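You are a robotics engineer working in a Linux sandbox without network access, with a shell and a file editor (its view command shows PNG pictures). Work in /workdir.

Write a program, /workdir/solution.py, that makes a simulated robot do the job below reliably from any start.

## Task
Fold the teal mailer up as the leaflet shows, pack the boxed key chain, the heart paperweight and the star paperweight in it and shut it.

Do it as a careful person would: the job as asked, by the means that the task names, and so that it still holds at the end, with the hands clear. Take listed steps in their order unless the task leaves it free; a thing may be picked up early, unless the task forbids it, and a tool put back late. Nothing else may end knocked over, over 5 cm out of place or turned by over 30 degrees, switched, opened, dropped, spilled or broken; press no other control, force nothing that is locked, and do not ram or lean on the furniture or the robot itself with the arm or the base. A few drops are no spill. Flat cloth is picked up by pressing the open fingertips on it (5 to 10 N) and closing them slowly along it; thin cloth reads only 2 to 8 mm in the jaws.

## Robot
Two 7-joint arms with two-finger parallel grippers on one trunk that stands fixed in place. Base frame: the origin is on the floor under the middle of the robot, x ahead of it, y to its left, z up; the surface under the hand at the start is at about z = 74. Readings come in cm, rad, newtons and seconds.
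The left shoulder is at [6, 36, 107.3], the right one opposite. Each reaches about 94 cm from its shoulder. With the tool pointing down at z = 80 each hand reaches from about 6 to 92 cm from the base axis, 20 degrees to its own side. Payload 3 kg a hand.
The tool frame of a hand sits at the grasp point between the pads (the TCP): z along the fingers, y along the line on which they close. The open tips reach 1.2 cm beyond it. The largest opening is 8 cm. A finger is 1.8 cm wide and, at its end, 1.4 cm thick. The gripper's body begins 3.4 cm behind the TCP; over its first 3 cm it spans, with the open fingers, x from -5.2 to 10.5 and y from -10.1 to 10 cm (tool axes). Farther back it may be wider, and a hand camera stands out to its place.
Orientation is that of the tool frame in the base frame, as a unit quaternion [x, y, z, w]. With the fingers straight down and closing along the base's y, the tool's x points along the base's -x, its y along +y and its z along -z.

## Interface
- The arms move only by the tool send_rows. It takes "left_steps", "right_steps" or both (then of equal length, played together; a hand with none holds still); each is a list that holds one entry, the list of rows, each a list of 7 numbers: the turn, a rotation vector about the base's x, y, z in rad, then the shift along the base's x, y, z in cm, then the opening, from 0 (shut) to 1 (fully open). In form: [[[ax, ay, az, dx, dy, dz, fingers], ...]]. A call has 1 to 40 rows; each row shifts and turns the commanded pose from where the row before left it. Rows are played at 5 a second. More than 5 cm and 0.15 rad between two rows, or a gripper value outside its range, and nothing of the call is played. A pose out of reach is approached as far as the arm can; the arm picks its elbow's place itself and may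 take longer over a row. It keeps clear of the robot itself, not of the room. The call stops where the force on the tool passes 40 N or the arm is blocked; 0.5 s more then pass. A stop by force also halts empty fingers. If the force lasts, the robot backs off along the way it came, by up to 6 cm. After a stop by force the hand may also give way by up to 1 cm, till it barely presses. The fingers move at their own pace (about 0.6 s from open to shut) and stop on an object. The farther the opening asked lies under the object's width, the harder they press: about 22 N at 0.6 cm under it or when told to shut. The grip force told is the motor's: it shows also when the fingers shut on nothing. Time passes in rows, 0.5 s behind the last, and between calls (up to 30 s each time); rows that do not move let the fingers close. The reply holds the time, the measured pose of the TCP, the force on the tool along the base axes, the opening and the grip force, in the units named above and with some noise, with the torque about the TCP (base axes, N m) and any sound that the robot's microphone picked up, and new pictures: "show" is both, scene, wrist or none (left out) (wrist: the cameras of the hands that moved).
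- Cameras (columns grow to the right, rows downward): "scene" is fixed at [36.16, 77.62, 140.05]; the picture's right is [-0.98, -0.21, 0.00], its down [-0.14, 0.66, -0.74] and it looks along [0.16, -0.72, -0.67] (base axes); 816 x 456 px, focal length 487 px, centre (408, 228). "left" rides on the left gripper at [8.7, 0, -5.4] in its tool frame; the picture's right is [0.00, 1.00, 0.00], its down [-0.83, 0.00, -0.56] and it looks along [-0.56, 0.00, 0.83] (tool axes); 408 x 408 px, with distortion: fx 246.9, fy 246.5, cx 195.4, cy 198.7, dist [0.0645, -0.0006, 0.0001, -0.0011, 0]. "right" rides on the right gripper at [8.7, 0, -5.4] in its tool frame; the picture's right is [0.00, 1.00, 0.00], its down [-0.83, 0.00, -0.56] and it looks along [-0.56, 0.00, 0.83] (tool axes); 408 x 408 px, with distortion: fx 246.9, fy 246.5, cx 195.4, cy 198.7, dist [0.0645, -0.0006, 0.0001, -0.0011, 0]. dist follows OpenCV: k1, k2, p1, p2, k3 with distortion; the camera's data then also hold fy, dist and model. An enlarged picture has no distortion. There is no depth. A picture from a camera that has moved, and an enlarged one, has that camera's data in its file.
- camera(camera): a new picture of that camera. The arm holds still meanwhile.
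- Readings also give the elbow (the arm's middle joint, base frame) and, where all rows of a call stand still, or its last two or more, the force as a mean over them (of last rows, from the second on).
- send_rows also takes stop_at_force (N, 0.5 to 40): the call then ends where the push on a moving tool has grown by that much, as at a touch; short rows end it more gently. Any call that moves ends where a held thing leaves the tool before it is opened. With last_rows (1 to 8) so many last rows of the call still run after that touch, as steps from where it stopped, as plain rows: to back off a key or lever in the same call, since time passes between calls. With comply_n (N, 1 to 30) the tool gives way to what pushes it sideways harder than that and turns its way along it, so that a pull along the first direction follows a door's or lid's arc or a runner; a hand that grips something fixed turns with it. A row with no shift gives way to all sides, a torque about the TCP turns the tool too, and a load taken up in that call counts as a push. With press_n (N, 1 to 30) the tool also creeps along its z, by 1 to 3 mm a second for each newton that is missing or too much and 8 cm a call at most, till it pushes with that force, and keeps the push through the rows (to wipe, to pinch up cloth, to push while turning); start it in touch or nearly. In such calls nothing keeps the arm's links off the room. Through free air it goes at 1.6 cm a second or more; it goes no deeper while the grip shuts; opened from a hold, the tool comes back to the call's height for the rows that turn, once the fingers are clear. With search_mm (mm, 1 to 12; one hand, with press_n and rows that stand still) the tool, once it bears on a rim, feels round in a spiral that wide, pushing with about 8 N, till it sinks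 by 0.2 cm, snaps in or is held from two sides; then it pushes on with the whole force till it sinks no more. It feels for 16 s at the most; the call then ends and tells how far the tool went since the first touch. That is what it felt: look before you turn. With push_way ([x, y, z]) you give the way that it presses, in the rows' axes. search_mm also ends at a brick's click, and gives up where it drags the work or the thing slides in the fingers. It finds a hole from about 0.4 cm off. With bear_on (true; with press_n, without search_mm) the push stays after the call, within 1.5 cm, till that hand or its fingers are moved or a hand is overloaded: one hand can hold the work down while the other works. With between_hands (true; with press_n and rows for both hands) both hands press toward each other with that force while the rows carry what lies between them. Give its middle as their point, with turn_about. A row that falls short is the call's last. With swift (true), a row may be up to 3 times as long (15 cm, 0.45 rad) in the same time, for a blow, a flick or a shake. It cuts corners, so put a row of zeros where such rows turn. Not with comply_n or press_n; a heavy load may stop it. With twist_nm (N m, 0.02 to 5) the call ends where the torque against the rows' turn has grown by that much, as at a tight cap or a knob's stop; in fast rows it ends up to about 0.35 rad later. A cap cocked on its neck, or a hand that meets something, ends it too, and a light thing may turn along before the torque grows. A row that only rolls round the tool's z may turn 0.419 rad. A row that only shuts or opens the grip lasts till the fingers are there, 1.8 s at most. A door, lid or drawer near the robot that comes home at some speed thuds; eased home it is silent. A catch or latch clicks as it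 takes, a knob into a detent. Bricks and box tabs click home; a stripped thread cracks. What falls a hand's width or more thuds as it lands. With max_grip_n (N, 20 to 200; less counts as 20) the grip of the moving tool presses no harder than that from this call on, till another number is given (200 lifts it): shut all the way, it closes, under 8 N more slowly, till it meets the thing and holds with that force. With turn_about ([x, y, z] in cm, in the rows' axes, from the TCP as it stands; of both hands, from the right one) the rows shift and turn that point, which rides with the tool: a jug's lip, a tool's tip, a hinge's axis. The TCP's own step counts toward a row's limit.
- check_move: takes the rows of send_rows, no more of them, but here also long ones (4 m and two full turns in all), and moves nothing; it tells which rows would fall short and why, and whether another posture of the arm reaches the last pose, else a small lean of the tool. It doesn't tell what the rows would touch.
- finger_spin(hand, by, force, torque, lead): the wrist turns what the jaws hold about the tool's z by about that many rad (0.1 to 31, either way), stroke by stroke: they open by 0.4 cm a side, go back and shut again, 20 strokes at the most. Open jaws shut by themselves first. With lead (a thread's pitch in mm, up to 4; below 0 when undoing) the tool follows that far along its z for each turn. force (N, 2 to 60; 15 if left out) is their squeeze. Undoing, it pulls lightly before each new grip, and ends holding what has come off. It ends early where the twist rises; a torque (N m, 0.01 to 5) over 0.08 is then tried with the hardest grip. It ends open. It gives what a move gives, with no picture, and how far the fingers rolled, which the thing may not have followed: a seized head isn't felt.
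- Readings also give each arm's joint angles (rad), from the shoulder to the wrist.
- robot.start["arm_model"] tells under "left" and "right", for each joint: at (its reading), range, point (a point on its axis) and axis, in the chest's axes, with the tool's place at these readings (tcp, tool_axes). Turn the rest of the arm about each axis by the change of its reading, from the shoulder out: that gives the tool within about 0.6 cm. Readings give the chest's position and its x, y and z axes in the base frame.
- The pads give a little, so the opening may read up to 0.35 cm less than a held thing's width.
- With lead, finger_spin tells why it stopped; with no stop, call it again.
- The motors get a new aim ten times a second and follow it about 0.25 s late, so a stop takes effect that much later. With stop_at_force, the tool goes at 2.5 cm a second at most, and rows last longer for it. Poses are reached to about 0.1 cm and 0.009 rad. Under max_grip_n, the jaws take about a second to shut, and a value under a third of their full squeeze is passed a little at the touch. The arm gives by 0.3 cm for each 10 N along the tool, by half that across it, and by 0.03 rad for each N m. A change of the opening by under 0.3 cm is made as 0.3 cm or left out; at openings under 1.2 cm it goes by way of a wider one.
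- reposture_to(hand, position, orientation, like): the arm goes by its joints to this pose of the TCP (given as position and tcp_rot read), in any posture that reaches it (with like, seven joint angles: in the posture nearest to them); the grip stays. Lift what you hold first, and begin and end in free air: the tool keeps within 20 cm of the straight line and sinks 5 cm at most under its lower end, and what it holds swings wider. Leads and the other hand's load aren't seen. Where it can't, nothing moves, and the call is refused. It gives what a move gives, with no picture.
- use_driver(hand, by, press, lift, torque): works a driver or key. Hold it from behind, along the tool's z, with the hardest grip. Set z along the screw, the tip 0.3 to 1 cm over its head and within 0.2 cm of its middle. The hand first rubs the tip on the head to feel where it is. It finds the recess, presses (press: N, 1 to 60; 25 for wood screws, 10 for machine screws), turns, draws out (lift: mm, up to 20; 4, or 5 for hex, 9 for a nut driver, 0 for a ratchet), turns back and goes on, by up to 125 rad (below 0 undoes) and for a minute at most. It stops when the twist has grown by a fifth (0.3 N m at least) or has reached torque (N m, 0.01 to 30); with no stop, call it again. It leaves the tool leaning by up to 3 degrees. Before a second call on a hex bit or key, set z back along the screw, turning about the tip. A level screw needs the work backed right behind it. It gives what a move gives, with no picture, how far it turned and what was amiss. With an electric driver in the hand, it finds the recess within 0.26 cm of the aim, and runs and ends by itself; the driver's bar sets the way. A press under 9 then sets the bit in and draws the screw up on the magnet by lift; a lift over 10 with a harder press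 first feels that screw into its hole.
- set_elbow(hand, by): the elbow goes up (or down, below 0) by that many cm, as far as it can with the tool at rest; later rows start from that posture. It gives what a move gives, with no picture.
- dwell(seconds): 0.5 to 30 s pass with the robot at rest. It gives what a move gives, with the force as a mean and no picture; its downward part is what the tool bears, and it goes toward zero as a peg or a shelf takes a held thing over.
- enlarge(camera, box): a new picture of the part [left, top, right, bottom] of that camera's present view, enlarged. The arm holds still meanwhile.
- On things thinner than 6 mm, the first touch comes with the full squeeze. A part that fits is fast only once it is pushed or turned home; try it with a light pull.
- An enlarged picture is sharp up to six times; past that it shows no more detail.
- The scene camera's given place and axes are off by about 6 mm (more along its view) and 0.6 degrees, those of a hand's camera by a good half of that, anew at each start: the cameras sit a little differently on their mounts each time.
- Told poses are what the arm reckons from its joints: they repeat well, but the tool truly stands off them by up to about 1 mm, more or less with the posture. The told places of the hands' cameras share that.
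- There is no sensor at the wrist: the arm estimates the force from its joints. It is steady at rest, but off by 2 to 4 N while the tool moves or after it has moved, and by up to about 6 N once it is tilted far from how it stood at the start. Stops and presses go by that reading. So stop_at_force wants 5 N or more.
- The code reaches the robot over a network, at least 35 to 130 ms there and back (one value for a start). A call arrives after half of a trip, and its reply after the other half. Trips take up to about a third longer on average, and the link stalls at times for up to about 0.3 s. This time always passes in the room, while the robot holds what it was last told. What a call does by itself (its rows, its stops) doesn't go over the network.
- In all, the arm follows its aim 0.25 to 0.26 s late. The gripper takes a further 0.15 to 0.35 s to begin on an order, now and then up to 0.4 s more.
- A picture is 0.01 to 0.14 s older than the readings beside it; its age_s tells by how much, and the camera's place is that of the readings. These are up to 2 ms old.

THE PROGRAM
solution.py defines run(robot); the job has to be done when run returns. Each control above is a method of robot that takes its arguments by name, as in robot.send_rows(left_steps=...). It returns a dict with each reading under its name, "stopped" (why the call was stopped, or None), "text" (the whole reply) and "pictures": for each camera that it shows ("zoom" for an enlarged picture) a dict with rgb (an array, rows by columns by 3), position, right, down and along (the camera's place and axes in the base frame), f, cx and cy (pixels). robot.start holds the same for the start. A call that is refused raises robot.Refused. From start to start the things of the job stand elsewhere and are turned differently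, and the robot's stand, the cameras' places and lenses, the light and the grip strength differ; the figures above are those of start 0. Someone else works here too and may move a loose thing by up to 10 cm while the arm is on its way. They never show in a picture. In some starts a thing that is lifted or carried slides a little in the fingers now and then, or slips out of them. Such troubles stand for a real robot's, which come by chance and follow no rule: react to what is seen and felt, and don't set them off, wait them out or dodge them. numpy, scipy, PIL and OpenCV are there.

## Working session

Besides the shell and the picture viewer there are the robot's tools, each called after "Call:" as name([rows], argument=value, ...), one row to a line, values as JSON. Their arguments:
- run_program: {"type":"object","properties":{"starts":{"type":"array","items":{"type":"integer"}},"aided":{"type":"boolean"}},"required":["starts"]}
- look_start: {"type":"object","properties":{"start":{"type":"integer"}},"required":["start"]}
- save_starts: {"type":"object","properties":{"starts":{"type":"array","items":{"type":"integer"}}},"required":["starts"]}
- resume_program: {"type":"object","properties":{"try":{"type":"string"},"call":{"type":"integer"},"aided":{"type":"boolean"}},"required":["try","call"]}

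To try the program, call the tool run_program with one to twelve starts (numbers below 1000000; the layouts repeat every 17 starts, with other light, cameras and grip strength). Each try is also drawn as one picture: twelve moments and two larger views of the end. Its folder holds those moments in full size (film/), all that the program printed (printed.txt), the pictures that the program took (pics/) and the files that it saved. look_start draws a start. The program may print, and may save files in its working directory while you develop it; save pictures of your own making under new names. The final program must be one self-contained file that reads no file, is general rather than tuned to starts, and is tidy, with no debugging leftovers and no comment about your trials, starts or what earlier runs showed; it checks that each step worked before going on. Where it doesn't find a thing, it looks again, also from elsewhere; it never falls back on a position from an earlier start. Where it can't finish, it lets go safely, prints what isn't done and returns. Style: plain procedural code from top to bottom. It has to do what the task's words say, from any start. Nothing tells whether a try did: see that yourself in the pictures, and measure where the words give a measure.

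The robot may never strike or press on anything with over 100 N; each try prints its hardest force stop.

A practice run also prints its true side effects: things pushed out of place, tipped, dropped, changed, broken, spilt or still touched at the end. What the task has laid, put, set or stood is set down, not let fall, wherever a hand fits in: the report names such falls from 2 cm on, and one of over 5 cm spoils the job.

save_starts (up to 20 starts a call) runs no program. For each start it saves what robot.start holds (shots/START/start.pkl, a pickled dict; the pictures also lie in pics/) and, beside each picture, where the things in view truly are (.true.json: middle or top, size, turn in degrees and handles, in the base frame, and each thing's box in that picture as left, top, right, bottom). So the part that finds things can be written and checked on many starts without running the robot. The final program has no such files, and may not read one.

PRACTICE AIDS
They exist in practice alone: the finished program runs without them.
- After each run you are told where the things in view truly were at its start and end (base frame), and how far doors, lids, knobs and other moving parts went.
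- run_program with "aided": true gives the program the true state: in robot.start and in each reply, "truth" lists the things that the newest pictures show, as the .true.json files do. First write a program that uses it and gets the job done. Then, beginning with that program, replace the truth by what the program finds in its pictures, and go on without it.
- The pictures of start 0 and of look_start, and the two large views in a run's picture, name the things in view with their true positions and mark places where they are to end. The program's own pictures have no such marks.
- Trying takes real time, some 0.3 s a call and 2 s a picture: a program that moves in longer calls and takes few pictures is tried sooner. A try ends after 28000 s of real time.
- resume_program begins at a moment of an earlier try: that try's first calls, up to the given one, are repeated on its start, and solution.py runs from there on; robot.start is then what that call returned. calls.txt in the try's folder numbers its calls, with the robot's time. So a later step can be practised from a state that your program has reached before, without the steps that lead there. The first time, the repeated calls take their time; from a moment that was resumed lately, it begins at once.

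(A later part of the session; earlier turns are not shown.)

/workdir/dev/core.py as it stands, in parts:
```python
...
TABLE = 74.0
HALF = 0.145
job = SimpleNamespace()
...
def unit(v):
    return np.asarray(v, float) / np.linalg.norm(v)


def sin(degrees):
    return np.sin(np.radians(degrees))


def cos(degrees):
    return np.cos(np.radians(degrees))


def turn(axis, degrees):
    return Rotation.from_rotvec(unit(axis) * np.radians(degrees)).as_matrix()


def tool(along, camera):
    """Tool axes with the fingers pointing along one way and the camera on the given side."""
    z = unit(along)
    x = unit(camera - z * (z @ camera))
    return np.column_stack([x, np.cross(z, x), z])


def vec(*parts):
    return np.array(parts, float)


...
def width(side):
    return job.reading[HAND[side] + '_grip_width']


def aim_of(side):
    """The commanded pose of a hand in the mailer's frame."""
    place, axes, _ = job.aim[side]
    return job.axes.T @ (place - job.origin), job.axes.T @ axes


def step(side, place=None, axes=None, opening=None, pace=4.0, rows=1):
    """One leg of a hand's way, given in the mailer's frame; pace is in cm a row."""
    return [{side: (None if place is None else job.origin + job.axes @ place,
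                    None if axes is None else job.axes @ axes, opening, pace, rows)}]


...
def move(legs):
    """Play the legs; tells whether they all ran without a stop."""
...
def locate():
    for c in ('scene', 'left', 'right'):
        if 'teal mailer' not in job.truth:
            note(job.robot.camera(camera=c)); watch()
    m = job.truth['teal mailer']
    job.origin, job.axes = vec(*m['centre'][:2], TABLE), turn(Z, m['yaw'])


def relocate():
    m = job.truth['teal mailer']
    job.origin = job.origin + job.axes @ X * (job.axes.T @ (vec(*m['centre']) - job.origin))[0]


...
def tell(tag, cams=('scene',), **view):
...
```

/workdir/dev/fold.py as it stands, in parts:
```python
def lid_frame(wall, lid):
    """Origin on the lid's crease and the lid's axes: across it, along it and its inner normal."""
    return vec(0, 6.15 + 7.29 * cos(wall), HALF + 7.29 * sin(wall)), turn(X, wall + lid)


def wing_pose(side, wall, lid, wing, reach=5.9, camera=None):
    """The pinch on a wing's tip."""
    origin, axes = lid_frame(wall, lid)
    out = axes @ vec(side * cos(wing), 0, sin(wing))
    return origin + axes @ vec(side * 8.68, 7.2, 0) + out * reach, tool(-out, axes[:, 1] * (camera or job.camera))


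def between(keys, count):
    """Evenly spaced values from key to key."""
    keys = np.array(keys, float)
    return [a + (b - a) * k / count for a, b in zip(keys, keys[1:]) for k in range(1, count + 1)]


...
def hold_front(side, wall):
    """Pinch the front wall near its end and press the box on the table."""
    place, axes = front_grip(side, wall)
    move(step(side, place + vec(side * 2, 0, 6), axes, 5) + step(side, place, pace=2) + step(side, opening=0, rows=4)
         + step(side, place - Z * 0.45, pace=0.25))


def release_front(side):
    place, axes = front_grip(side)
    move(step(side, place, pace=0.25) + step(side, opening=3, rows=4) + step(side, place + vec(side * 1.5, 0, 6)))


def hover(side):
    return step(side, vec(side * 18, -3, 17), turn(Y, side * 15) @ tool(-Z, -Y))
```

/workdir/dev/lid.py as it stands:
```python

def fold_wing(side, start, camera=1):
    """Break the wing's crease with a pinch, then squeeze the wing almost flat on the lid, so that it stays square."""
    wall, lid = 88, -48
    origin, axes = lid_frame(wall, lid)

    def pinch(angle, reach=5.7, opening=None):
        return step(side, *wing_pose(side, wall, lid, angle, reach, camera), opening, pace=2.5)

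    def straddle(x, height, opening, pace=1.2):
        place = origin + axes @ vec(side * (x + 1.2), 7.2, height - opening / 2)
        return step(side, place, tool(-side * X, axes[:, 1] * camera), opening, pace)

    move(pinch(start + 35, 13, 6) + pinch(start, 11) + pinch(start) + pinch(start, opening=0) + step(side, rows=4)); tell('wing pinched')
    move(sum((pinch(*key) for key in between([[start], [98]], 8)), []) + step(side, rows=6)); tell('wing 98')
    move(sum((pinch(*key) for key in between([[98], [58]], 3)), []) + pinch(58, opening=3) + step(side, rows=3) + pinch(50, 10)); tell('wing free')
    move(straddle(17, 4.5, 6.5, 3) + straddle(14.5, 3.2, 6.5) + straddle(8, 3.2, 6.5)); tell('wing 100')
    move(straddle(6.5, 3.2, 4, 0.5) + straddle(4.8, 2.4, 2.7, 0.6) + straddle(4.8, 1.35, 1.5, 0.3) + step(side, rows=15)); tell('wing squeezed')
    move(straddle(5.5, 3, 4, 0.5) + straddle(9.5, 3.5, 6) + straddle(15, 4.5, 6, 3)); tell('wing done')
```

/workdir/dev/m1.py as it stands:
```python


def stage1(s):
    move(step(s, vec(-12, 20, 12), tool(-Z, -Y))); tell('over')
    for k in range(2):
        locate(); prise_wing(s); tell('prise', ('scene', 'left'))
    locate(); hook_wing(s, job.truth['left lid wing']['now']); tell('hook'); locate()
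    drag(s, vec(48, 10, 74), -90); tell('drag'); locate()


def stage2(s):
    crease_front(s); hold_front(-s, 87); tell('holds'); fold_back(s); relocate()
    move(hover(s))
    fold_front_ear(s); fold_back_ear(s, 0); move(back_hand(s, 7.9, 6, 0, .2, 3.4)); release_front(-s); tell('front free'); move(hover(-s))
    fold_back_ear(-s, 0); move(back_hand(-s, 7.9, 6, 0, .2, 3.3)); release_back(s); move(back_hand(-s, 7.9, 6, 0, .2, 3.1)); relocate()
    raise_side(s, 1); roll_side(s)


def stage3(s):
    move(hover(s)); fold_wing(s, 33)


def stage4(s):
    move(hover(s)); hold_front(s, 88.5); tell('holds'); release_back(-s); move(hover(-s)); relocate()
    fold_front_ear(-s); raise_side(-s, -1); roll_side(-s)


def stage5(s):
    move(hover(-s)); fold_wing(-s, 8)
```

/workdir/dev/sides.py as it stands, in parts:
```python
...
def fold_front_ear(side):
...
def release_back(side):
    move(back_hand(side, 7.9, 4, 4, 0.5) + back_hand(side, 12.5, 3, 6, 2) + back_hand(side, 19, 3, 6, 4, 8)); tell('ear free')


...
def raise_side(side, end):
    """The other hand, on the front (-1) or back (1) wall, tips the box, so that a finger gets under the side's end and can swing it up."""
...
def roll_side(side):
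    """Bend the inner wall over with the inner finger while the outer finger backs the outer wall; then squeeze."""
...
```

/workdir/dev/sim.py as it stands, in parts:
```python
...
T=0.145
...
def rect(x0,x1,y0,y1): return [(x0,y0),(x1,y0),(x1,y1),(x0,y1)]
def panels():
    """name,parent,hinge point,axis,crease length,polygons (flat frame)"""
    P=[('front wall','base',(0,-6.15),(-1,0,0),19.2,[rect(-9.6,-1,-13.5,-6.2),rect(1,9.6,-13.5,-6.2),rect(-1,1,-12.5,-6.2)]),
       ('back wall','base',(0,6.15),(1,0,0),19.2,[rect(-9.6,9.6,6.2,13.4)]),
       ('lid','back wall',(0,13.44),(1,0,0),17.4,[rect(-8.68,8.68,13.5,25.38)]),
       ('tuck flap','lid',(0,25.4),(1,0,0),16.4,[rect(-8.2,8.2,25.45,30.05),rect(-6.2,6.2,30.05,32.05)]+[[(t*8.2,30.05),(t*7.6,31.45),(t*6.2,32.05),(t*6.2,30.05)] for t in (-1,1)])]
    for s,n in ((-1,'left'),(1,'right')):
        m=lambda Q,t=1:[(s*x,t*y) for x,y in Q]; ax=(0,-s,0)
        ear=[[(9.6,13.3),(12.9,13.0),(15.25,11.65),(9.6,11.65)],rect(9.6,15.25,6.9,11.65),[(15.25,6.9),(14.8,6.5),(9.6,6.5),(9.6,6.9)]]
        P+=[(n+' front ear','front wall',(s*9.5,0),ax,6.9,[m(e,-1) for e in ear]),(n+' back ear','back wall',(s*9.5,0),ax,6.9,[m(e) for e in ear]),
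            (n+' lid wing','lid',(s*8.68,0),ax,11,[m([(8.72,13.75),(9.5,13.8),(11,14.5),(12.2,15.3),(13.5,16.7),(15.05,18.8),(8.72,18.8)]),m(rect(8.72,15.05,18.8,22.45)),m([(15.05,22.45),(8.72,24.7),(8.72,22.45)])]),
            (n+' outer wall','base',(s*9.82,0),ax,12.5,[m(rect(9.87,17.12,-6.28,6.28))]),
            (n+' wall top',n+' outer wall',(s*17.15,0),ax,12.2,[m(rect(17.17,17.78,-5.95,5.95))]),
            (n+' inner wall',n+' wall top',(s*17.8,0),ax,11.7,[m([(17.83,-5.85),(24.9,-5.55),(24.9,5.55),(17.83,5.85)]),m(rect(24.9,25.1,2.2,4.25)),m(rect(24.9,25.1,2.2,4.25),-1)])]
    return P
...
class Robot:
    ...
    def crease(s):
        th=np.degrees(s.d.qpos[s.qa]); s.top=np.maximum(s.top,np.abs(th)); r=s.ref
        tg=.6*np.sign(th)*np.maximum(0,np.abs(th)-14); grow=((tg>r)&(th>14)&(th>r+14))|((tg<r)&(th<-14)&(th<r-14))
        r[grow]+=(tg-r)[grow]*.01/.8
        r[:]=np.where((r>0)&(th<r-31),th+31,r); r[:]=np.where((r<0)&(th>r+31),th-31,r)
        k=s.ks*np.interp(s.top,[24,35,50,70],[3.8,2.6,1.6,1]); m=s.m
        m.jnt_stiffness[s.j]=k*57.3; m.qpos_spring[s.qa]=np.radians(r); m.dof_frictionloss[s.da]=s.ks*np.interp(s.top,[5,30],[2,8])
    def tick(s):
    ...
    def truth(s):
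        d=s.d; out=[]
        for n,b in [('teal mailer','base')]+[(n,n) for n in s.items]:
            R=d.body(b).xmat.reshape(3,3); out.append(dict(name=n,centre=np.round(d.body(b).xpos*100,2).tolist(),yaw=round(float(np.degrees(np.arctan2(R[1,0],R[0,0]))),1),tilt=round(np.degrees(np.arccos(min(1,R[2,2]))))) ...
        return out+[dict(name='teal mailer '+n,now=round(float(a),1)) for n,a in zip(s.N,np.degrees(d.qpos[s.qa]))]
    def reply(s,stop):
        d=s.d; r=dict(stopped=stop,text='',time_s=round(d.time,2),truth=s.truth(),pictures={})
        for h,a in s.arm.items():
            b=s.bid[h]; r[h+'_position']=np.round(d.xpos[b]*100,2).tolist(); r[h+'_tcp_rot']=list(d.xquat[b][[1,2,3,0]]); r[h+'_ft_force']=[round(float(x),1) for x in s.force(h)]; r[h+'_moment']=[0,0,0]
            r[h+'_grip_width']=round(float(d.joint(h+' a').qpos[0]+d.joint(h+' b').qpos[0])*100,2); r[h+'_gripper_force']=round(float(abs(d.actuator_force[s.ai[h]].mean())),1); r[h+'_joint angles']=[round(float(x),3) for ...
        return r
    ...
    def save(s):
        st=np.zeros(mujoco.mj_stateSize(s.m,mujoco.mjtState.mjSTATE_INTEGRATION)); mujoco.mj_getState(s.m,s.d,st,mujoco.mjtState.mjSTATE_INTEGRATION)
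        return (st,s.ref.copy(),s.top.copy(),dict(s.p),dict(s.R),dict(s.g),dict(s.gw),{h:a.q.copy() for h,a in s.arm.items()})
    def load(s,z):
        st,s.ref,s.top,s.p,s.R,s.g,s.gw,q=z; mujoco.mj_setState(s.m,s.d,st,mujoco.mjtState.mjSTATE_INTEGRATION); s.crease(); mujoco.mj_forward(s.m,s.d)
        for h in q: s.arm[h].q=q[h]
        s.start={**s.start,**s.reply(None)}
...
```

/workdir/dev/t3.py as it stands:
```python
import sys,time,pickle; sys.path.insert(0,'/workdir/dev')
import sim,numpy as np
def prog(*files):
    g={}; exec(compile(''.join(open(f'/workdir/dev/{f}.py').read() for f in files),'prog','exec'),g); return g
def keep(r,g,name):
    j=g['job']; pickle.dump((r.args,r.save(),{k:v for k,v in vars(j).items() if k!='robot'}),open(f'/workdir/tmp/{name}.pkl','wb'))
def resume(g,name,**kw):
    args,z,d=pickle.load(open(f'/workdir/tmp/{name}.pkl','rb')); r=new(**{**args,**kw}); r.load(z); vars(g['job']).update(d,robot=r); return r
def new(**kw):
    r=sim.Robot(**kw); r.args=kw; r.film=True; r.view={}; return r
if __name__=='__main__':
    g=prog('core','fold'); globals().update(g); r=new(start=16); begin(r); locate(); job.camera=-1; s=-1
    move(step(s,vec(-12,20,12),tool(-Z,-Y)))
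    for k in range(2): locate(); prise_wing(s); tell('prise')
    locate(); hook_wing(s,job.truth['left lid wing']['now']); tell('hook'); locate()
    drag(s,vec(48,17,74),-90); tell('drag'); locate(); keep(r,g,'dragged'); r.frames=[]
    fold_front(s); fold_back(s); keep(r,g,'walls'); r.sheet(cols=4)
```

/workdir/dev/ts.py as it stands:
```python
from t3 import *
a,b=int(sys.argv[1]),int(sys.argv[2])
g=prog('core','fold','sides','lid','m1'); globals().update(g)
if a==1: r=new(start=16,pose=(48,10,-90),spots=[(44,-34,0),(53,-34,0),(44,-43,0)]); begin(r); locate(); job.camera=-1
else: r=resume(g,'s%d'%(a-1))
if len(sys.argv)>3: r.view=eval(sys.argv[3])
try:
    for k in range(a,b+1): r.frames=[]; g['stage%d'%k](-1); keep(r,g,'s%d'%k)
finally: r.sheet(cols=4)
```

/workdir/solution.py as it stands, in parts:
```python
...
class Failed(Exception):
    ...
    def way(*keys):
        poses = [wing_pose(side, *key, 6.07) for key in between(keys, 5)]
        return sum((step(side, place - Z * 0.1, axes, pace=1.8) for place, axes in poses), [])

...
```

View /workdir/tmp/a.png

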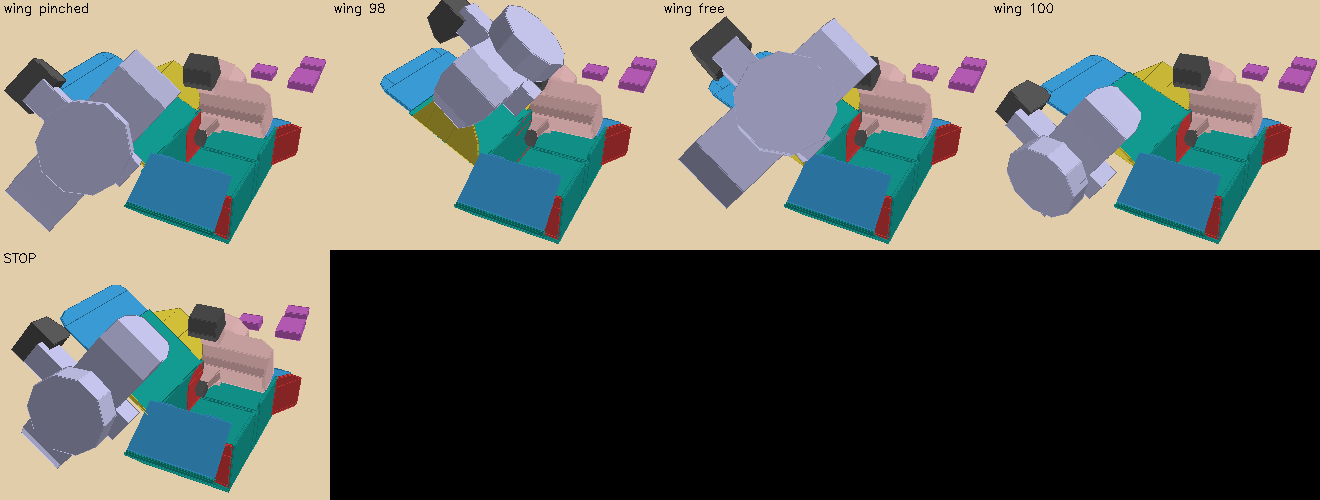

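```bash
cd /workdir/dev; python - <<'E'
s=open('sim.py').read()
s=s.replace(",m(rect(24.9,25.1,2.2,4.25)),m(rect(24.9,25.1,2.2,4.25),-1)])]","])]")
s=s.replace("m.jnt_stiffness[s.j]=k*57.3;","""for i in (7,13):
            if th[i]>85 and th[i:i+3].sum()>268 and s.sg[i]==0: s.sg[i]=1; s.heard='heard: click, click'
            if s.sg[i]: r[i:i+3]=90; k[i:i+3]=.05
        m.jnt_stiffness[s.j]=k*57.3;""")
s=s.replace("r=dict(stopped=stop,text='',","r=dict(stopped=stop,text=s.__dict__.pop('heard',''),")
s=s.replace("return (st,s.ref.copy(),s.top.copy(),","return (st,s.ref.copy(),np.c_[s.top,s.sg],").replace("s.gw,q=z; ","s.gw,q=z; s.top,s.sg=s.top.T.copy(); ")
open('sim.py','w').write(s)
s=open('m1.py').read()
a=s.index("def stage3")
s=s[:a]+'''def stage3(s):
    move(hover(s)); hold_front(s, 88.5); tell('holds'); release_back(-s); move(hover(-s)); relocate()
    fold_front_ear(-s); raise_side(-s, -1); roll_side(-s)


def stage4(s):
    move(hover(-s)); fold_wing(-s, 8)


def stage5(s):
    move(hover(-s)); hold_front(-s, 88.5); release_front(s); move(hover(s)); fold_wing(s, 33)
'''
open('m1.py','w').write(s)
E
python -c "
import sim; print([(i,p[0]) for i,p in enumerate(sim.panels())][7:10])"
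python ts.py 1 3 2>&1 | grep -E "\[|off|Error|Fail|w 0.9|pressed|heard" | cut -c1-170; python ts.py 4 5 "dict(eye=(-55,-20,45),at=(0,8,9))" | cut -c1-190
```

```text
[(7, 'left outer wall'), (8, 'left wall top'), (9, 'left inner wall')]
#31  72 138: d -0.0,0.1,0.1 0/0 | B136 lid-98 lfe-33 lw30 rfe-33 | L -5,0,4 w0.27 R 0,1,12 w0.27 [l q2 1.1]
#35  80 ear ready: d 0.0,0.1,0.2 -0/0 | B70 lid-52 | L 0,0,0 w-0.32 R 0,1,10 w0.27 [l q4 0.1]
#36  86 ear in: d 0.0,0.1,0.2 -0/0 | B68 lid-54 lfe160 lw32 | L -1,1,0 w-0.33 R 0,1,9 w0.27 L.shank>l front ear:1 [l q4 1.4]
    heard: click, click
#64 150 w 0.9: d 0.1,-0.1,0.1 1/0 | lbe90 lt90 li90 | L 2,-0,1 w0.94 R 3,0,9 w0.28 R.palm>r lid wing:3 R.bracket>r lid wing:3
#65 151 pressed: d 0.1,-0.1,0.1 1/0 |  | L 2,-0,21 w0.95 R 3,0,9 w0.28 R.palm>r lid wing:3 R.bracket>r lid wing:3 L.palm>l wall top:11
#66 154 off: d 0.1,-0.1,0.2 1/0 |  | L 0,0,0 w2.50 R 3,0,9 w0.28 R.palm>r lid wing:3 R.bracket>r lid wing:3 L.palm>l wall top:8
    heard: click, click
#84 200 w 0.9: d -0.0,0.1,0.1 1/0 | rfe90 rbe90 ri90 | L -4,0,7 w0.27 R -0,0,1 w0.95 
#85 201 pressed: d -0.0,0.1,0.1 1/0 |  | L -4,0,7 w0.27 R -0,0,21 w0.95 R.palm>r wall top:11
#86 204 off: d -0.0,0.1,0.1 1/0 |  | L -3,0,6 w0.27 R 0,0,0 w2.50 R.palm>r wall top:9
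#88 213 wing pinched: d -0.0,0.1,0.4 1/2 | F90 lid-46 rw9 | L -3,-0,5 w0.27 R 0,-0,-0 w0.27 
#89 218 wing 98: d 0.1,0.1,0.3 0/2 | rw98 | L -1,0,5 w0.27 R -0,-1,-1 w0.27 [arms -2.0] [r q5 0.1] [r SHORT -1.1]
#90 221 wing free: d 0.1,0.1,0.1 1/0 | F88 lid-50 rw56 | L -1,0,5 w0.27 R 0,0,0 w3.00 [arms -0.2] [r q5 0.5]
#91 224 wing 100: d 0.0,0.1,0.1 1/0 | lid-56 rw98 | L -1,0,4 w0.27 R 1,0,0 w6.50 
#92 230 wing squeezed: d -0.2,0.4,0.4 3/2 | B86 lid-48 rw158 | L -2,1,5 w0.28 R 3,0,-0 w1.60 
#93 232 wing done: d 0.0,0.1,0.1 1/0 | B84 lid-50 rw93 | L -1,0,4 w0.27 R 0,0,0 w6.00 
#98 254 wing pinched: d 0.3,0.2,0.2 -2/1 | B85 lid-47 lw35 rw88 | L -2,0,0 w0.27 R -0,1,10 w0.27 
#99 257 wing 98: d 0.1,0.1,0.1 -0/0 | B84 lw96 | L 3,-0,1 w0.27 R -0,1,10 w0.27 [l q5 0.2]
#100 260 wing free: d 0.2,0.2,0.2 -1/0 | lid-50 lw55 | L 0,0,0 w3.00 R -0,1,9 w0.27 [l q5 0.9]
#101 264 wing 100: d 0.2,0.2,0.2 -1/0 | lid-57 lw95 | L -1,0,0 w6.50 R -0,1,9 w0.27 
#102 269 wing squeezed: d 0.4,0.4,0.4 -3/2 | B86 lid-48 lw156 | L -3,0,-0 w1.61 R 1,2,8 w0.28 
#103 271 wing done: d 0.2,0.2,0.2 -1/0 | B84 lw92 | L 0,0,0 w6.00 R 0,1,7 w0.27 
```

```bash
cd /workdir/dev; python - <<'E'
s=open('lid.py').read()
s=s.replace("""        return step(side, *wing_pose(side, wall, lid, angle, reach, camera), opening, pace=2.5)""","""        out = axes @ vec(side * cos(angle), 0, sin(angle))
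        back = out * cos(30) + axes[:, 1] * sin(30)
        return step(side, origin + axes @ vec(side * 8.68, 7.2, 0) + out * 5.7 + back * (reach - 5.7), tool(-back, axes[:, 1] * camera), opening, pace=2.5)""")
s=s.replace("[98]","[90]").replace("[58]","[55]").replace("pinch(58,","pinch(55,").replace("pinch(50, 10)","pinch(48, 10)")
open('lid.py','w').write(s)
E
python ts.py 4 5 "dict(eye=(-55,-20,45),at=(0,8,9))" | cut -c1-190; sed -i 's/def fold_wing(side, start, camera=1)/def fold_wing(side, start, camera=-1)/' lid.py;  python ts.py 4 5 "dict(eye=(-55,-20,45),at=(0,8,9))" | cut -c1-190
```

```text
#88 212 wing pinched: d -0.0,0.1,0.4 1/2 | F90 lid-46 rw9 | L -3,-0,5 w0.27 R 0,-0,-0 w0.28 [r q7 0.2] [r SHORT -1.8]
#89 218 wing 98: d 0.1,0.1,0.3 1/2 | rw90 | L -1,0,5 w0.27 R -0,-1,-1 w0.28 [r q7 0.7] [r SHORT -8.7] [r q5 0.3]
#90 220 wing free: d 0.0,0.1,0.1 1/0 | F88 lid-50 rw51 | L -1,0,5 w0.27 R 0,0,0 w3.00 [r SHORT -3.5] [r q5 0.3]
#91 224 wing 100: d 0.0,0.1,0.1 1/0 | lid-58 rw98 | L -1,0,4 w0.27 R 1,0,0 w6.50 [r SHORT -4.5] [r q5 0.3]
#92 230 wing squeezed: d -0.2,0.4,0.4 3/2 | B86 lid-48 rw158 | L -2,1,5 w0.28 R 3,0,-0 w1.60 [r SHORT -4.4] [r q5 0.3]
#93 232 wing done: d 0.0,0.1,0.1 1/0 | B84 lid-50 rw93 | L -1,0,4 w0.27 R 0,0,0 w6.00 [r SHORT -4.3] [r q5 0.3]
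#98 253 wing pinched: d 0.3,0.2,0.2 -1/1 | lid-46 lw34 rw88 | L -2,0,0 w0.28 R -0,1,10 w0.27 [r SHORT -6.5] [r q5 0.3] [r q6 0.0] [l q7 0.0] [l SHORT -1.6]
#99 257 wing 98: d 0.2,0.1,0.2 -0/0 | lw89 | L 2,-1,-1 w0.28 R -0,0,10 w0.27 [arms 0.5] [l q7 1.1] [r q6 0.8] [l SHORT -10.4]
#100 260 wing free: d 0.2,0.2,0.2 -1/0 | lid-50 lw51 | L 0,0,0 w3.00 R -0,1,9 w0.27 [l SHORT -9.4] [arms 2.9] [l q7 0.0] [r q6 0.8]
#101 264 wing 100: d 0.2,0.2,0.2 -1/0 | lid-58 lw95 | L -1,0,0 w6.51 R -0,1,9 w0.27 [r q6 0.8]
#102 269 wing squeezed: d 0.4,0.4,0.4 -3/2 | B86 lid-48 lw156 | L -3,0,-0 w1.61 R 1,1,8 w0.28 [r q6 0.8]
#103 271 wing done: d 0.3,0.2,0.2 -1/0 | B84 lw92 | L 0,0,0 w6.00 R 0,1,7 w0.27 [r q6 0.8]
#88 210 wing pinched: d -0.0,0.1,0.4 1/2 | F90 lid-46 rw9 | L -3,-0,6 w0.27 R 0,-0,-0 w0.28 
#89 215 wing 98: d 0.1,0.1,0.3 1/2 | rw90 | L -1,0,5 w0.27 R -0,-1,-1 w0.28 
#90 218 wing free: d 0.0,0.1,0.1 1/0 | F88 lid-50 rw51 | L -1,0,5 w0.27 R 0,0,0 w3.00 
#91 222 wing 100: d 0.0,0.1,0.1 1/0 | lid-58 rw98 | L -1,0,5 w0.27 R 1,0,0 w6.50 
#92 227 wing squeezed: d -0.2,0.4,0.4 3/2 | B86 lid-48 rw158 | L -2,1,5 w0.28 R 3,0,-0 w1.60 
#93 229 wing done: d 0.0,0.1,0.1 1/0 | B84 lid-50 rw93 | L -1,0,4 w0.27 R 0,0,0 w6.00 
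#98 246 wing pinched: d 0.3,0.2,0.2 -1/1 | lid-46 lw34 rw88 | L -1,0,0 w0.28 R -0,1,11 w0.27 
#99 250 wing 98: d 0.2,0.1,0.2 -0/0 | lw89 | L 2,-1,-1 w0.28 R -0,0,10 w0.27 
#100 253 wing free: d 0.2,0.2,0.2 -1/0 | lid-50 lw51 | L 0,0,0 w3.00 R -0,1,10 w0.27 
#101 256 wing 100: d 0.2,0.2,0.2 -1/0 | lid-58 lw95 | L -1,0,0 w6.51 R -0,1,9 w0.27 
#102 262 wing squeezed: d 0.4,0.4,0.4 -3/2 | F90 B86 lid-48 lw156 rw87 | L -3,0,-0 w1.61 R 1,1,8 w0.28 
#103 264 wing done: d 0.3,0.2,0.2 -1/0 | F88 B84 lid-50 lw92 | L 0,0,0 w6.00 R 0,1,8 w0.27 
```

```bash
cd /workdir/dev; python - <<'E'
s=open('lid.py').read()
s=s.replace("start, camera=-1)","start)").replace("axes[:, 1] * camera","-axes[:, 1]")
s=s.replace("""        place = origin + axes @ vec(side * (x + 1.2), 7.2, height - opening / 2)
        return step(side, place, tool(-side * X, -axes[:, 1]), opening, pace)""","""        back = side * X * cos(10) - axes[:, 1] * sin(10)
        return step(side, origin + axes @ vec(side * x, 7.4, height - opening / 2) + back * 1.2, tool(-back, -axes[:, 1]), opening, pace)""")
s=s.replace("straddle(4.8, 1.35, 1.5, 0.3)","straddle(4.8, 1.15, 1.3, 0.3)")
s+='''

def on_tuck(lid, tuck, reach):
    """A point of the tuck's middle line, the way along the tuck and its outer normal."""
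    origin, axes = lid_frame(88, lid)
    along, outer = (turn(X, 88 + lid + tuck) @ way for way in (Y, -Z))
    return origin + axes[:, 1] * 11.96 + along * reach, along, outer


def crease_tuck(side):
    """Pinch the tuck's edge and bend it over; the lid is left leaning back."""
    def pinch(lid, tuck, opening=0, reach=5.8, shift=0, off=0):
        place, along, outer = on_tuck(lid, tuck, reach)
        back = turn(X, off) @ along * cos(32) + side * X * sin(32)
        return step(side, place - turn(X, off) @ outer * shift, tool(-back, -side * X), opening, pace=2)

    move(pinch(-42, 0, 8, 14, 0, 35) + pinch(-47, 0, 8, 9.5, 0, 28) + pinch(-50, 0, 8, 5.8, 0, 28)); tell('tuck ready')
    move(pinch(-40, 0, 8, 5.6, 3.8, 15) + pinch(-38, 0, 0, 5.6, 0, 8) + step(side, rows=4)); tell('tuck pinched')
    move(sum((pinch(*key) for key in between([(-38, 8), (-50, 60), (-80, 122)], 5)), []) + step(side, rows=12)); tell('tuck bent')
    move(sum((pinch(*key) for key in between([(-80, 122), (-55, 68)], 4)), []) + pinch(-55, 68, 3) + step(side, rows=3) + pinch(-52, 66, 3, 12)); tell('tuck free')
'''
open('lid.py','w').write(s)
open('m1.py','a').write('''

def stage6(s):
    crease_tuck(s)
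''')
E
python ts.py 4 5 | grep -E "sque|done" | cut -c1-190; python ts.py 6 6 "dict(eye=(65,-5,30),at=(0,8,12))" | cut -c1-190
```

```text
#92 227 wing squeezed: d -0.4,0.6,0.3 4/1 | B87 lid-44 rw159 | L -3,2,4 w0.28 R 4,-1,-0 w1.47 R.cam>r outer wall:4
#93 230 wing done: d -0.0,0.1,0.1 1/0 | B84 lid-53 rw94 | L -2,-0,4 w0.27 R 0,0,0 w6.00 R.cam>r outer wall:2
#102 262 wing squeezed: d 0.5,0.6,0.3 -4/1 | B87 lid-44 lw159 rw87 | L -4,-1,-0 w1.44 R 1,2,8 w0.28 L.cam>l outer wall:3
#103 264 wing done: d 0.3,0.2,0.2 -2/0 | B84 lid-50 lw94 | L 0,0,0 w6.00 R 1,1,8 w0.27 L.cam>l outer wall:2
#104 270 tuck ready: d 0.3,0.2,0.2 -1/0 | lid-52 lw92 | L 0,0,0 w8.00 R 1,1,7 w0.27 
#105 272 tuck pinched: d 0.2,0.1,0.2 -1/1 | B85 lid-38 tuck10 | L -1,-0,-0 w0.28 R 1,1,7 w0.27 
#106 277 tuck bent: d 0.2,0.2,0.1 -1/0 | B90 lid-80 tuck120 lw88 | L -2,2,2 w0.28 R 1,0,6 w0.27 L.bump>l lid wing:1
#107 280 tuck free: d 0.2,0.2,0.2 -1/0 | B84 lid-52 tuck64 | L 0,0,0 w3.00 R 1,1,6 w0.27 
```

View /workdir/tmp/a.png

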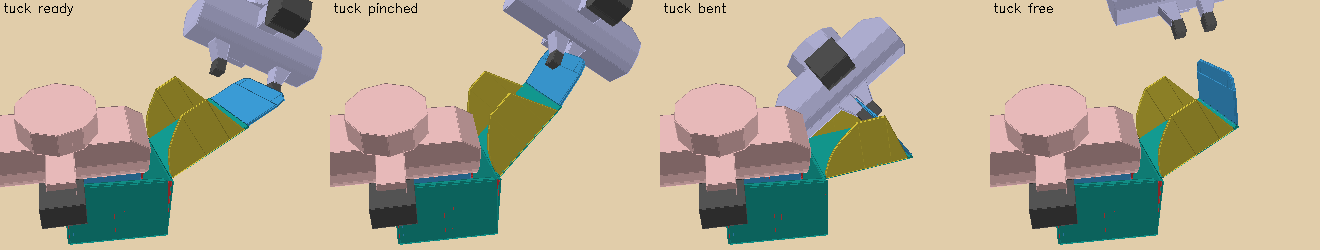

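```bash
cd /workdir/dev; python - <<'E'
s=open('lid.py').read()
s=s.replace("back = side * X * cos(10) - axes[:, 1] * sin(10)","back = side * X * cos(12) + axes[:, 1] * sin(12)").replace("straddle(4.8, 2.4, 2.7, 0.6) + straddle(4.8, 1.15, 1.3, 0.3)","straddle(5.1, 2.4, 2.7, 0.6) + straddle(5.1, 1.15, 1.3, 0.3)")
s=s.replace("place, along, outer = on_tuck(lid, tuck, reach)\n        back","place, along, outer = on_tuck(lid, tuck, reach)\n        place = place - side * X\n        back")
s+='''

def pack(name, x, y, z, size):
    t = job.truth[name]
    place, yaw = job.axes.T @ (vec(*t['centre'][:2], TABLE) - job.origin), t['yaw'] - np.degrees(np.arctan2(job.axes[1, 0], job.axes[0, 0]))
    axes = turn(Z, (yaw + 90) % 180 - 90) @ tool(-Z, -Y)
    move(step(1, place + Z * 9, axes, 7.5) + step(1, place + Z * 3, pace=2) + step(1, place + Z * 1.8, pace=0.7) + step(1, opening=0, rows=4)); tell('gripped')
    axes = turn(Y, -np.sign(x) * 12) @ tool(-Z, -Y)
    move(step(1, place + Z * 12) + step(1, vec(x, y, 12), axes) + step(1, vec(x, y, z + 1), pace=2) + step(1, vec(x, y, z), pace=0.5)); tell('in')
    move(step(1, opening=width(1) + 1.2, rows=4) + step(1, vec(x, y, 12), pace=2)); tell('packed')
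    print((job.axes.T @ (vec(*job.truth[name]['centre']) - job.origin)).round(1))


def hold_side(side):
    """Lay the open fingers on the side wall's top, clear of the lid's way."""
    axes = turn(Y, side * 85) @ tool(-Z, -side * X)
    place = vec(side * 10.5, 0, 8.62)
    move(step(side, place + vec(side * 8, 0, 5), axes, 7) + step(side, place + Z * 0.6, pace=2) + step(side, place - Z * 0.3, pace=0.2))


def shut(side):
    """Push the tuck over, and with it the lid, until the tuck's edge is behind the front wall; then press the lid home."""
    def push(lid, tuck, lean, gap=0):
        place, along, outer = on_tuck(lid, tuck, 3.3)
        axes = turn(X, lean) @ tool(-Z, side * X)
        backward = turn(X, lean) @ Y
        lift = HALF + gap + max(0, 1.4 * backward @ outer)
        return step(side, place + outer * lift + backward * 1.95 - axes[:, 2] * 1.2, axes, 3.9, pace=1.5)

    first = push(-50, 66, -25, 2)
    place = job.axes.T @ (first[0][side][0] - job.origin)
    move(step(side, vec(side * 8, 8, 29), tool(-Z, side * X), 3.9) + step(side, place + Z * 8, turn(X, -25) @ tool(-Z, side * X)) + first); tell('behind')
    for keys in ([(-50, 66, -25), (0, 78, -10)], [(0, 78, -10), (25, 84, 5)], [(25, 84, 5), (42, 92, 15)], [(42, 92, 15), (54, 114, 32)], [(54, 114, 32), (65, 117, 35)]):
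        move(sum((push(*key) for key in between(keys, 5)), [])); tell('%d' % keys[1][0])
    move(push(71, 97, 30)); tell('in')
    place, axes = aim_of(side)
    move(step(side, place + vec(0, -2, 4), pace=1.5) + step(side, vec(0, -3, 15), tool(-Z, side * X), 0)); tell('above')
    move(step(side, vec(0, -3.6, 9.2), pace=0.8) + step(side, vec(0, -3.6, 8.5), pace=0.2) + step(side, rows=20)); tell('pressed')
    move(step(side, vec(0, -3.6, 16), pace=1.5)); tell('shut')
'''
open('lid.py','w').write(s)
open('m1.py','a').write('''

def stage7(s):
    move(hover(s)); release_front(-s); move(hover(-s)); locate()
    pack('boxed key chain', -3.4, 0, 3.4, 5.2); pack('heart paperweight', 3.5, -2.3, 3.4, 4.6); pack('star paperweight', 3.5, 2.6, 3.8, 4.6)


def stage8(s):
    move(hover(-s)); locate(); hold_side(s); tell('holds'); shut(-s); move(step(s, aim_of(s)[0] + vec(s * 1, 0, 3)) + hover(s)); tell('end')
''')
E
python ts.py 4 7 | grep -vE "wing [pf19]" | cut -c1-190; python ts.py 8 8 "dict(eye=(65,-15,30),at=(0,4,12))" | cut -c1-190
```

```text
#92 227 wing squeezed: d -0.2,0.4,0.4 3/2 | B87 lid-49 rw159 | L -2,1,5 w0.28 R 3,0,-0 w1.42 
#93 229 wing done: d 0.0,0.1,0.1 1/0 | B84 lid-53 rw94 | L -1,0,4 w0.27 R 0,0,0 w6.00 
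#102 262 wing squeezed: d 0.5,0.5,0.4 -3/2 | B87 lid-49 lw157 rw87 | L -3,0,-0 w1.43 R 1,2,9 w0.28 
#103 264 wing done: d 0.3,0.2,0.2 -1/0 | B84 lid-52 lw93 | L 0,0,0 w6.00 R 0,1,8 w0.27 
#104 269 tuck ready: d 0.3,0.2,0.2 -1/0 | lw90 | L 0,0,0 w8.00 R 0,1,7 w0.27 
#105 272 tuck pinched: d 0.2,0.1,0.2 -1/0 | B86 lid-38 tuck9 | L -1,-0,-0 w0.28 R 0,1,7 w0.27 
#106 277 tuck bent: d 0.3,0.1,0.1 -1/0 | B90 lid-80 tuck120 lw88 | L -2,1,1 w0.28 R 0,0,6 w0.27 
#107 280 tuck free: d 0.3,0.1,0.2 -1/0 | B84 lid-52 tuck65 | L 0,0,0 w3.00 R 0,0,6 w0.27 
#111 292 gripped: d 0.0,0.0,0.1 0/0 | lid-54 lw86 | L 0,0,0 w3.00 R 0,0,0 w5.19 
#112 297 in: d 0.0,0.0,0.1 0/0 |  | L 0,0,0 w3.00 R 0,0,-0 w5.19 [arms 0.7]
#113 299 packed: d 0.0,0.0,0.1 0/0 |  | L 0,0,0 w3.00 R 0,0,0 w6.39 [arms 0.7]
[-3.8  0.   1.1]
#114 304 gripped: d 0.0,0.0,0.1 0/0 | tuck64 | L 0,0,0 w3.00 R 0,0,0 w4.59 
#115 309 in: d 0.0,0.0,0.1 0/0 |  | L 0,0,0 w3.00 R 0,0,-1 w4.59 
#116 311 packed: d 0.0,0.0,0.1 0/0 |  | L 0,0,0 w3.00 R 0,0,0 w5.79 
[ 3.9 -2.3  1.1]
#117 316 gripped: d 0.0,0.0,0.1 0/0 |  | L 0,0,0 w3.00 R 0,0,0 w4.79 
#118 321 in: d 0.0,0.0,0.1 0/0 | lid-56 | L 0,0,0 w3.00 R 0,0,-1 w4.79 
#119 324 packed: d 0.0,0.0,0.1 0/0 |  | L 0,0,0 w3.00 R 0,0,0 w5.99 
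[3.9 2.6 1.1]
#121 330 holds: d 0.0,0.0,0.1 0/0 |  | L 0,0,8 w7.00 R 0,0,0 w5.99 
#122 335 behind: d 0.0,0.0,0.1 0/0 | lid-59 tuck68 | L 0,-0,8 w7.00 R 0,0,0 w3.90 [r SHORT -5.5]
#123 338 0: d 0.0,0.0,0.1 0/0 | B90 lid-18 tuck94 | L 0,-0,8 w7.00 R 0,0,1 w3.90 [r SHORT -3.2]
#124 340 25: d 0.0,0.0,0.1 0/0 | B83 lid18 tuck118 | L 0,-0,9 w6.99 R -0,-2,9 w3.87 
#125 341 42: d 0.0,0.0,0.1 0/0 | lid25 tuck128 | L 0,-0,8 w6.99 R -0,-2,3 w3.88 
#126 343 54: d 0.0,0.0,0.1 0/0 | lid27 tuck131 | L 0,-0,8 w6.99 R -0,-2,2 w3.90 
#127 344 65: d 0.0,0.0,0.1 0/0 | lid30 tuck136 | L 0,-0,8 w6.99 R -0,-1,2 w3.89 
#128 346 in: d 0.0,0.0,0.1 0/0 | lid21 tuck102 | L 0,-0,8 w6.99 R 0,-1,1 w3.90 R.palm>tuck flap:1
#129 348 above: d 0.0,0.0,0.1 0/0 | lid12 tuck89 | L 0,-0,8 w6.99 R -0,-1,8 w-0.33 R.palm>tuck flap:4
stopped: force 40 N in row 6
#130 350 STOP: d 0.0,0.0,0.1 0/0 | lid28 tuck96 | L 0,0,0 w7.00 R -0,-1,1 w-0.32 R.palm>tuck flap:22 R.shank>tuck flap:0Traceback (most recent call last):
  File "/workdir/dev/ts.py", line 8, in <module>
    for k in range(a,b+1): r.frames=[]; g['stage%d'%k](-1); keep(r,g,'s%d'%k)
                                        ~~~~~~~~~~~~~~^^^^
  File "prog", line 511, in stage8
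  File "prog", line 468, in shut
  File "prog", line 109, in move
Failed: stop
```

View /workdir/tmp/a.png

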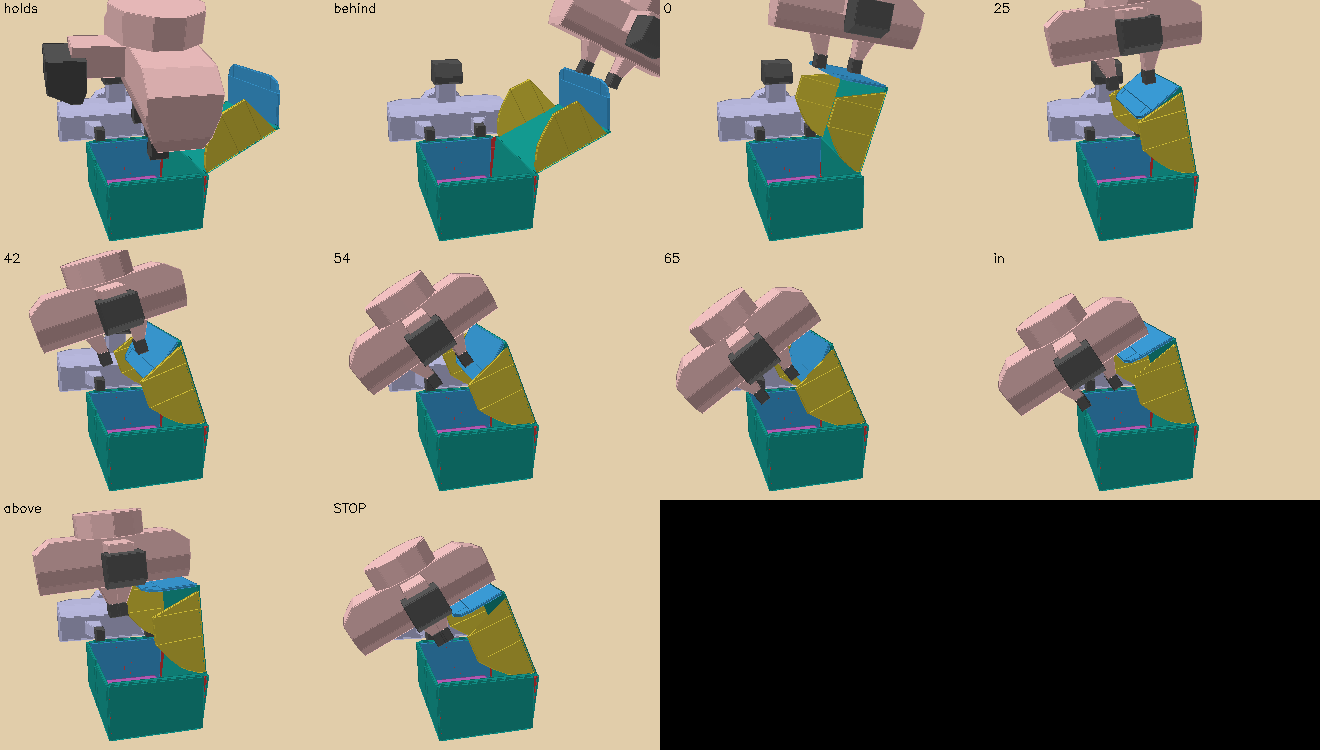

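```bash
cd /workdir/dev; python - <<'E'
s=open('lid.py').read()
a=s.index("def crease_tuck"); b=s.index("def pack")
s=s[:a]+'''def tuck_hand(side, lid, tuck, opening=0, reach=5.8, shift=0, off=0):
    """The pinch on the tuck's edge; shift and off move and turn the hand toward the tuck's inner side."""
    place, along, outer = on_tuck(lid, tuck, reach)
    back = turn(X, off) @ along * cos(32) + side * X * sin(32)
    return step(side, place - side * X - turn(X, off) @ outer * shift, tool(-back, -side * X), opening, pace=2)


def tuck_way(side, keys):
    return sum((tuck_hand(side, *key) for key in between(keys, 5)), [])


def crease_tuck(side):
    """Pinch the tuck's edge and bend it over; the lid is left leaning back."""
    move(tuck_hand(side, -42, 0, 8, 14, 0, 35) + tuck_hand(side, -47, 0, 8, 9.5, 0, 28) + tuck_hand(side, -50, 0, 8, 5.8, 0, 28)); tell('tuck ready')
    move(tuck_hand(side, -40, 0, 8, 5.6, 3.8, 15) + tuck_hand(side, -38, 0, 0, 5.6, 0, 8) + step(side, rows=4)); tell('tuck pinched')
    move(tuck_way(side, [(-38, 8), (-50, 60), (-80, 122)]) + step(side, rows=12)); tell('tuck bent')
    move(tuck_way(side, [(-80, 122), (-55, 68)]) + step(side, opening=3, rows=4) + tuck_hand(side, -52, 66, 3, 12)); tell('tuck free')


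def bring_lid_over(side):
    move(tuck_hand(side, -53, 65, 8, 13) + tuck_hand(side, -53, 65, 8) + step(side, opening=0, rows=5)); tell('pinched')
    move(tuck_way(side, [(-53, 65), (0, 40), (42, 30)]) + step(side, rows=8)); tell('over')
    move(tuck_way(side, [(42, 30), (28, 48)]) + step(side, opening=3.5, rows=4) + tuck_hand(side, 26, 50, 3.5, 10.5)); tell('free')


'''+s[b:]
a=s.index("def shut")
s=s[:a]+'''def shut(side):
    """Straddle the corner of lid and tuck, bend the tuck in and lead its edge behind the front wall; then press the lid home."""
    def straddle(lid, tuck, on_lid, reach, lift=0):
        place, _, outer = on_tuck(lid, tuck, reach)
        front = place + outer * HALF
        place, _, outer = on_tuck(lid, 0, -on_lid)
        back = place + outer * HALF
        body = np.cross(X, unit(back - front)) * cos(20) + side * X * sin(20)
        return step(side, (front + back) / 2 + body * (1.2 + lift), tool(-body, side * X), np.linalg.norm(back - front), pace=1.5)

    move(step(side, aim_of(side)[0] + vec(0, 0, 7)) + straddle(12, 70, 2, 7, 6) + straddle(12, 70, 2, 7)[:0] + straddle(12, 62, 2, 6.6, 0.5)); tell('behind')
    for keys in ([(12, 62, 2, 6.6), (32, 55, 2, 5.5)], [(32, 55, 2, 5.5), (42, 90, 2.5, 4)], [(42, 90, 2.5, 4), (54, 114, 3, 3.4)], [(54, 114, 3, 3.4), (65, 118, 3, 3.2)]):
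        move(sum((straddle(*key) for key in between(keys, 4)), [])); tell('%d' % keys[1][0])
    move(straddle(72, 96, 3, 2.2)); tell('in')
    place, axes = aim_of(side)
    move(step(side, place + vec(0, -1, 4), pace=1.5) + step(side, vec(0, -3, 15), tool(-Z, side * X), 0)); tell('above')
    move(step(side, vec(0, -3.6, 9.2), pace=0.8) + step(side, vec(0, -3.6, 8.5), pace=0.2) + step(side, rows=20)); tell('pressed')
    move(step(side, vec(0, -3.6, 16), pace=1.5)); tell('shut')
'''
open('lid.py','w').write(s)
s=open('m1.py').read().replace("tell('holds'); shut(-s)","tell('holds'); bring_lid_over(-s); shut(-s)")
open('m1.py','w').write(s)
E
python ts.py 8 8 "dict(eye=(65,-15,30),at=(0,4,12),size=(300,220),f=430)" | cut -c1-190
```

```text
#121 330 holds: d 0.0,0.0,0.1 0/0 |  | L 0,0,8 w7.00 R 0,0,0 w5.99 
#122 336 pinched: d 0.0,0.0,0.1 0/0 | B90 lid-63 tuck75 | L 0,-0,8 w7.00 R 0,2,1 w0.27 
#123 342 over: d 0.1,-0.2,0.2 -1/0 | lid25 tuck63 lw84 lt92 li88 | L 1,0,8 w7.00 R 1,4,4 w0.47 [r q6 0.0] [r SHORT -3.1]
#124 345 free: d 0.1,-0.2,0.1 -1/0 | B84 lid15 lt90 li90 | L 1,-0,9 w7.00 R 0,0,0 w3.50 [r SHORT -3.3] [r q6 0.0]
#125 350 behind: d 0.3,0.0,0.2 0/0 | lid-34 tuck104 | L 4,0,8 w6.99 R 1,1,2 w7.89 R.palm>tuck flap:4 R.shank>tuck flap:1 [r SHORT -4.3] [r q6 0.0]
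#126 352 32: d 0.3,0.0,0.1 0/0 | lid-18 tuck121 | L 4,0,8 w6.99 R 2,1,4 w6.98 R.palm>tuck flap:4
#127 353 42: d 0.3,0.0,0.2 0/0 | lid-10 tuck107 | L 3,0,8 w6.99 R 1,-0,1 w4.92 R.palm>tuck flap:3
#128 354 54: d 0.3,0.0,0.2 0/0 | lid-1 | L 3,0,8 w6.99 R 1,-0,1 w3.74 R.palm>tuck flap:1
#129 356 65: d 0.3,0.0,0.1 0/0 | lid8 | L 3,0,8 w7.00 R 0,-0,1 w3.45 R.palm>tuck flap:1
#130 357 in: d 0.3,0.1,0.1 0/0 | tuck130 | L 3,0,8 w6.99 R 0,-1,4 w3.74 R.palm>tuck flap:4
#131 359 above: d 0.3,0.1,0.2 0/0 | lid-9 tuck110 | L 3,0,8 w6.99 R 1,-0,3 w-0.32 R.palm>tuck flap:3
#132 366 pressed: d 0.3,0.1,0.1 0/0 | lid-16 tuck76 | L 2,-0,8 w6.99 R 0,0,0 w-0.32 R.palm>tuck flap:6
#133 368 shut: d 0.3,0.1,0.1 0/0 | tuck70 | L 2,-0,9 w7.00 R -0,-0,0 w-0.32 R.palm>tuck flap:1
#134 371 end: d 0.3,0.1,0.1 0/0 |  | L 0,0,0 w7.00 R -0,-0,0 w-0.32 R.palm>tuck flap:0
```

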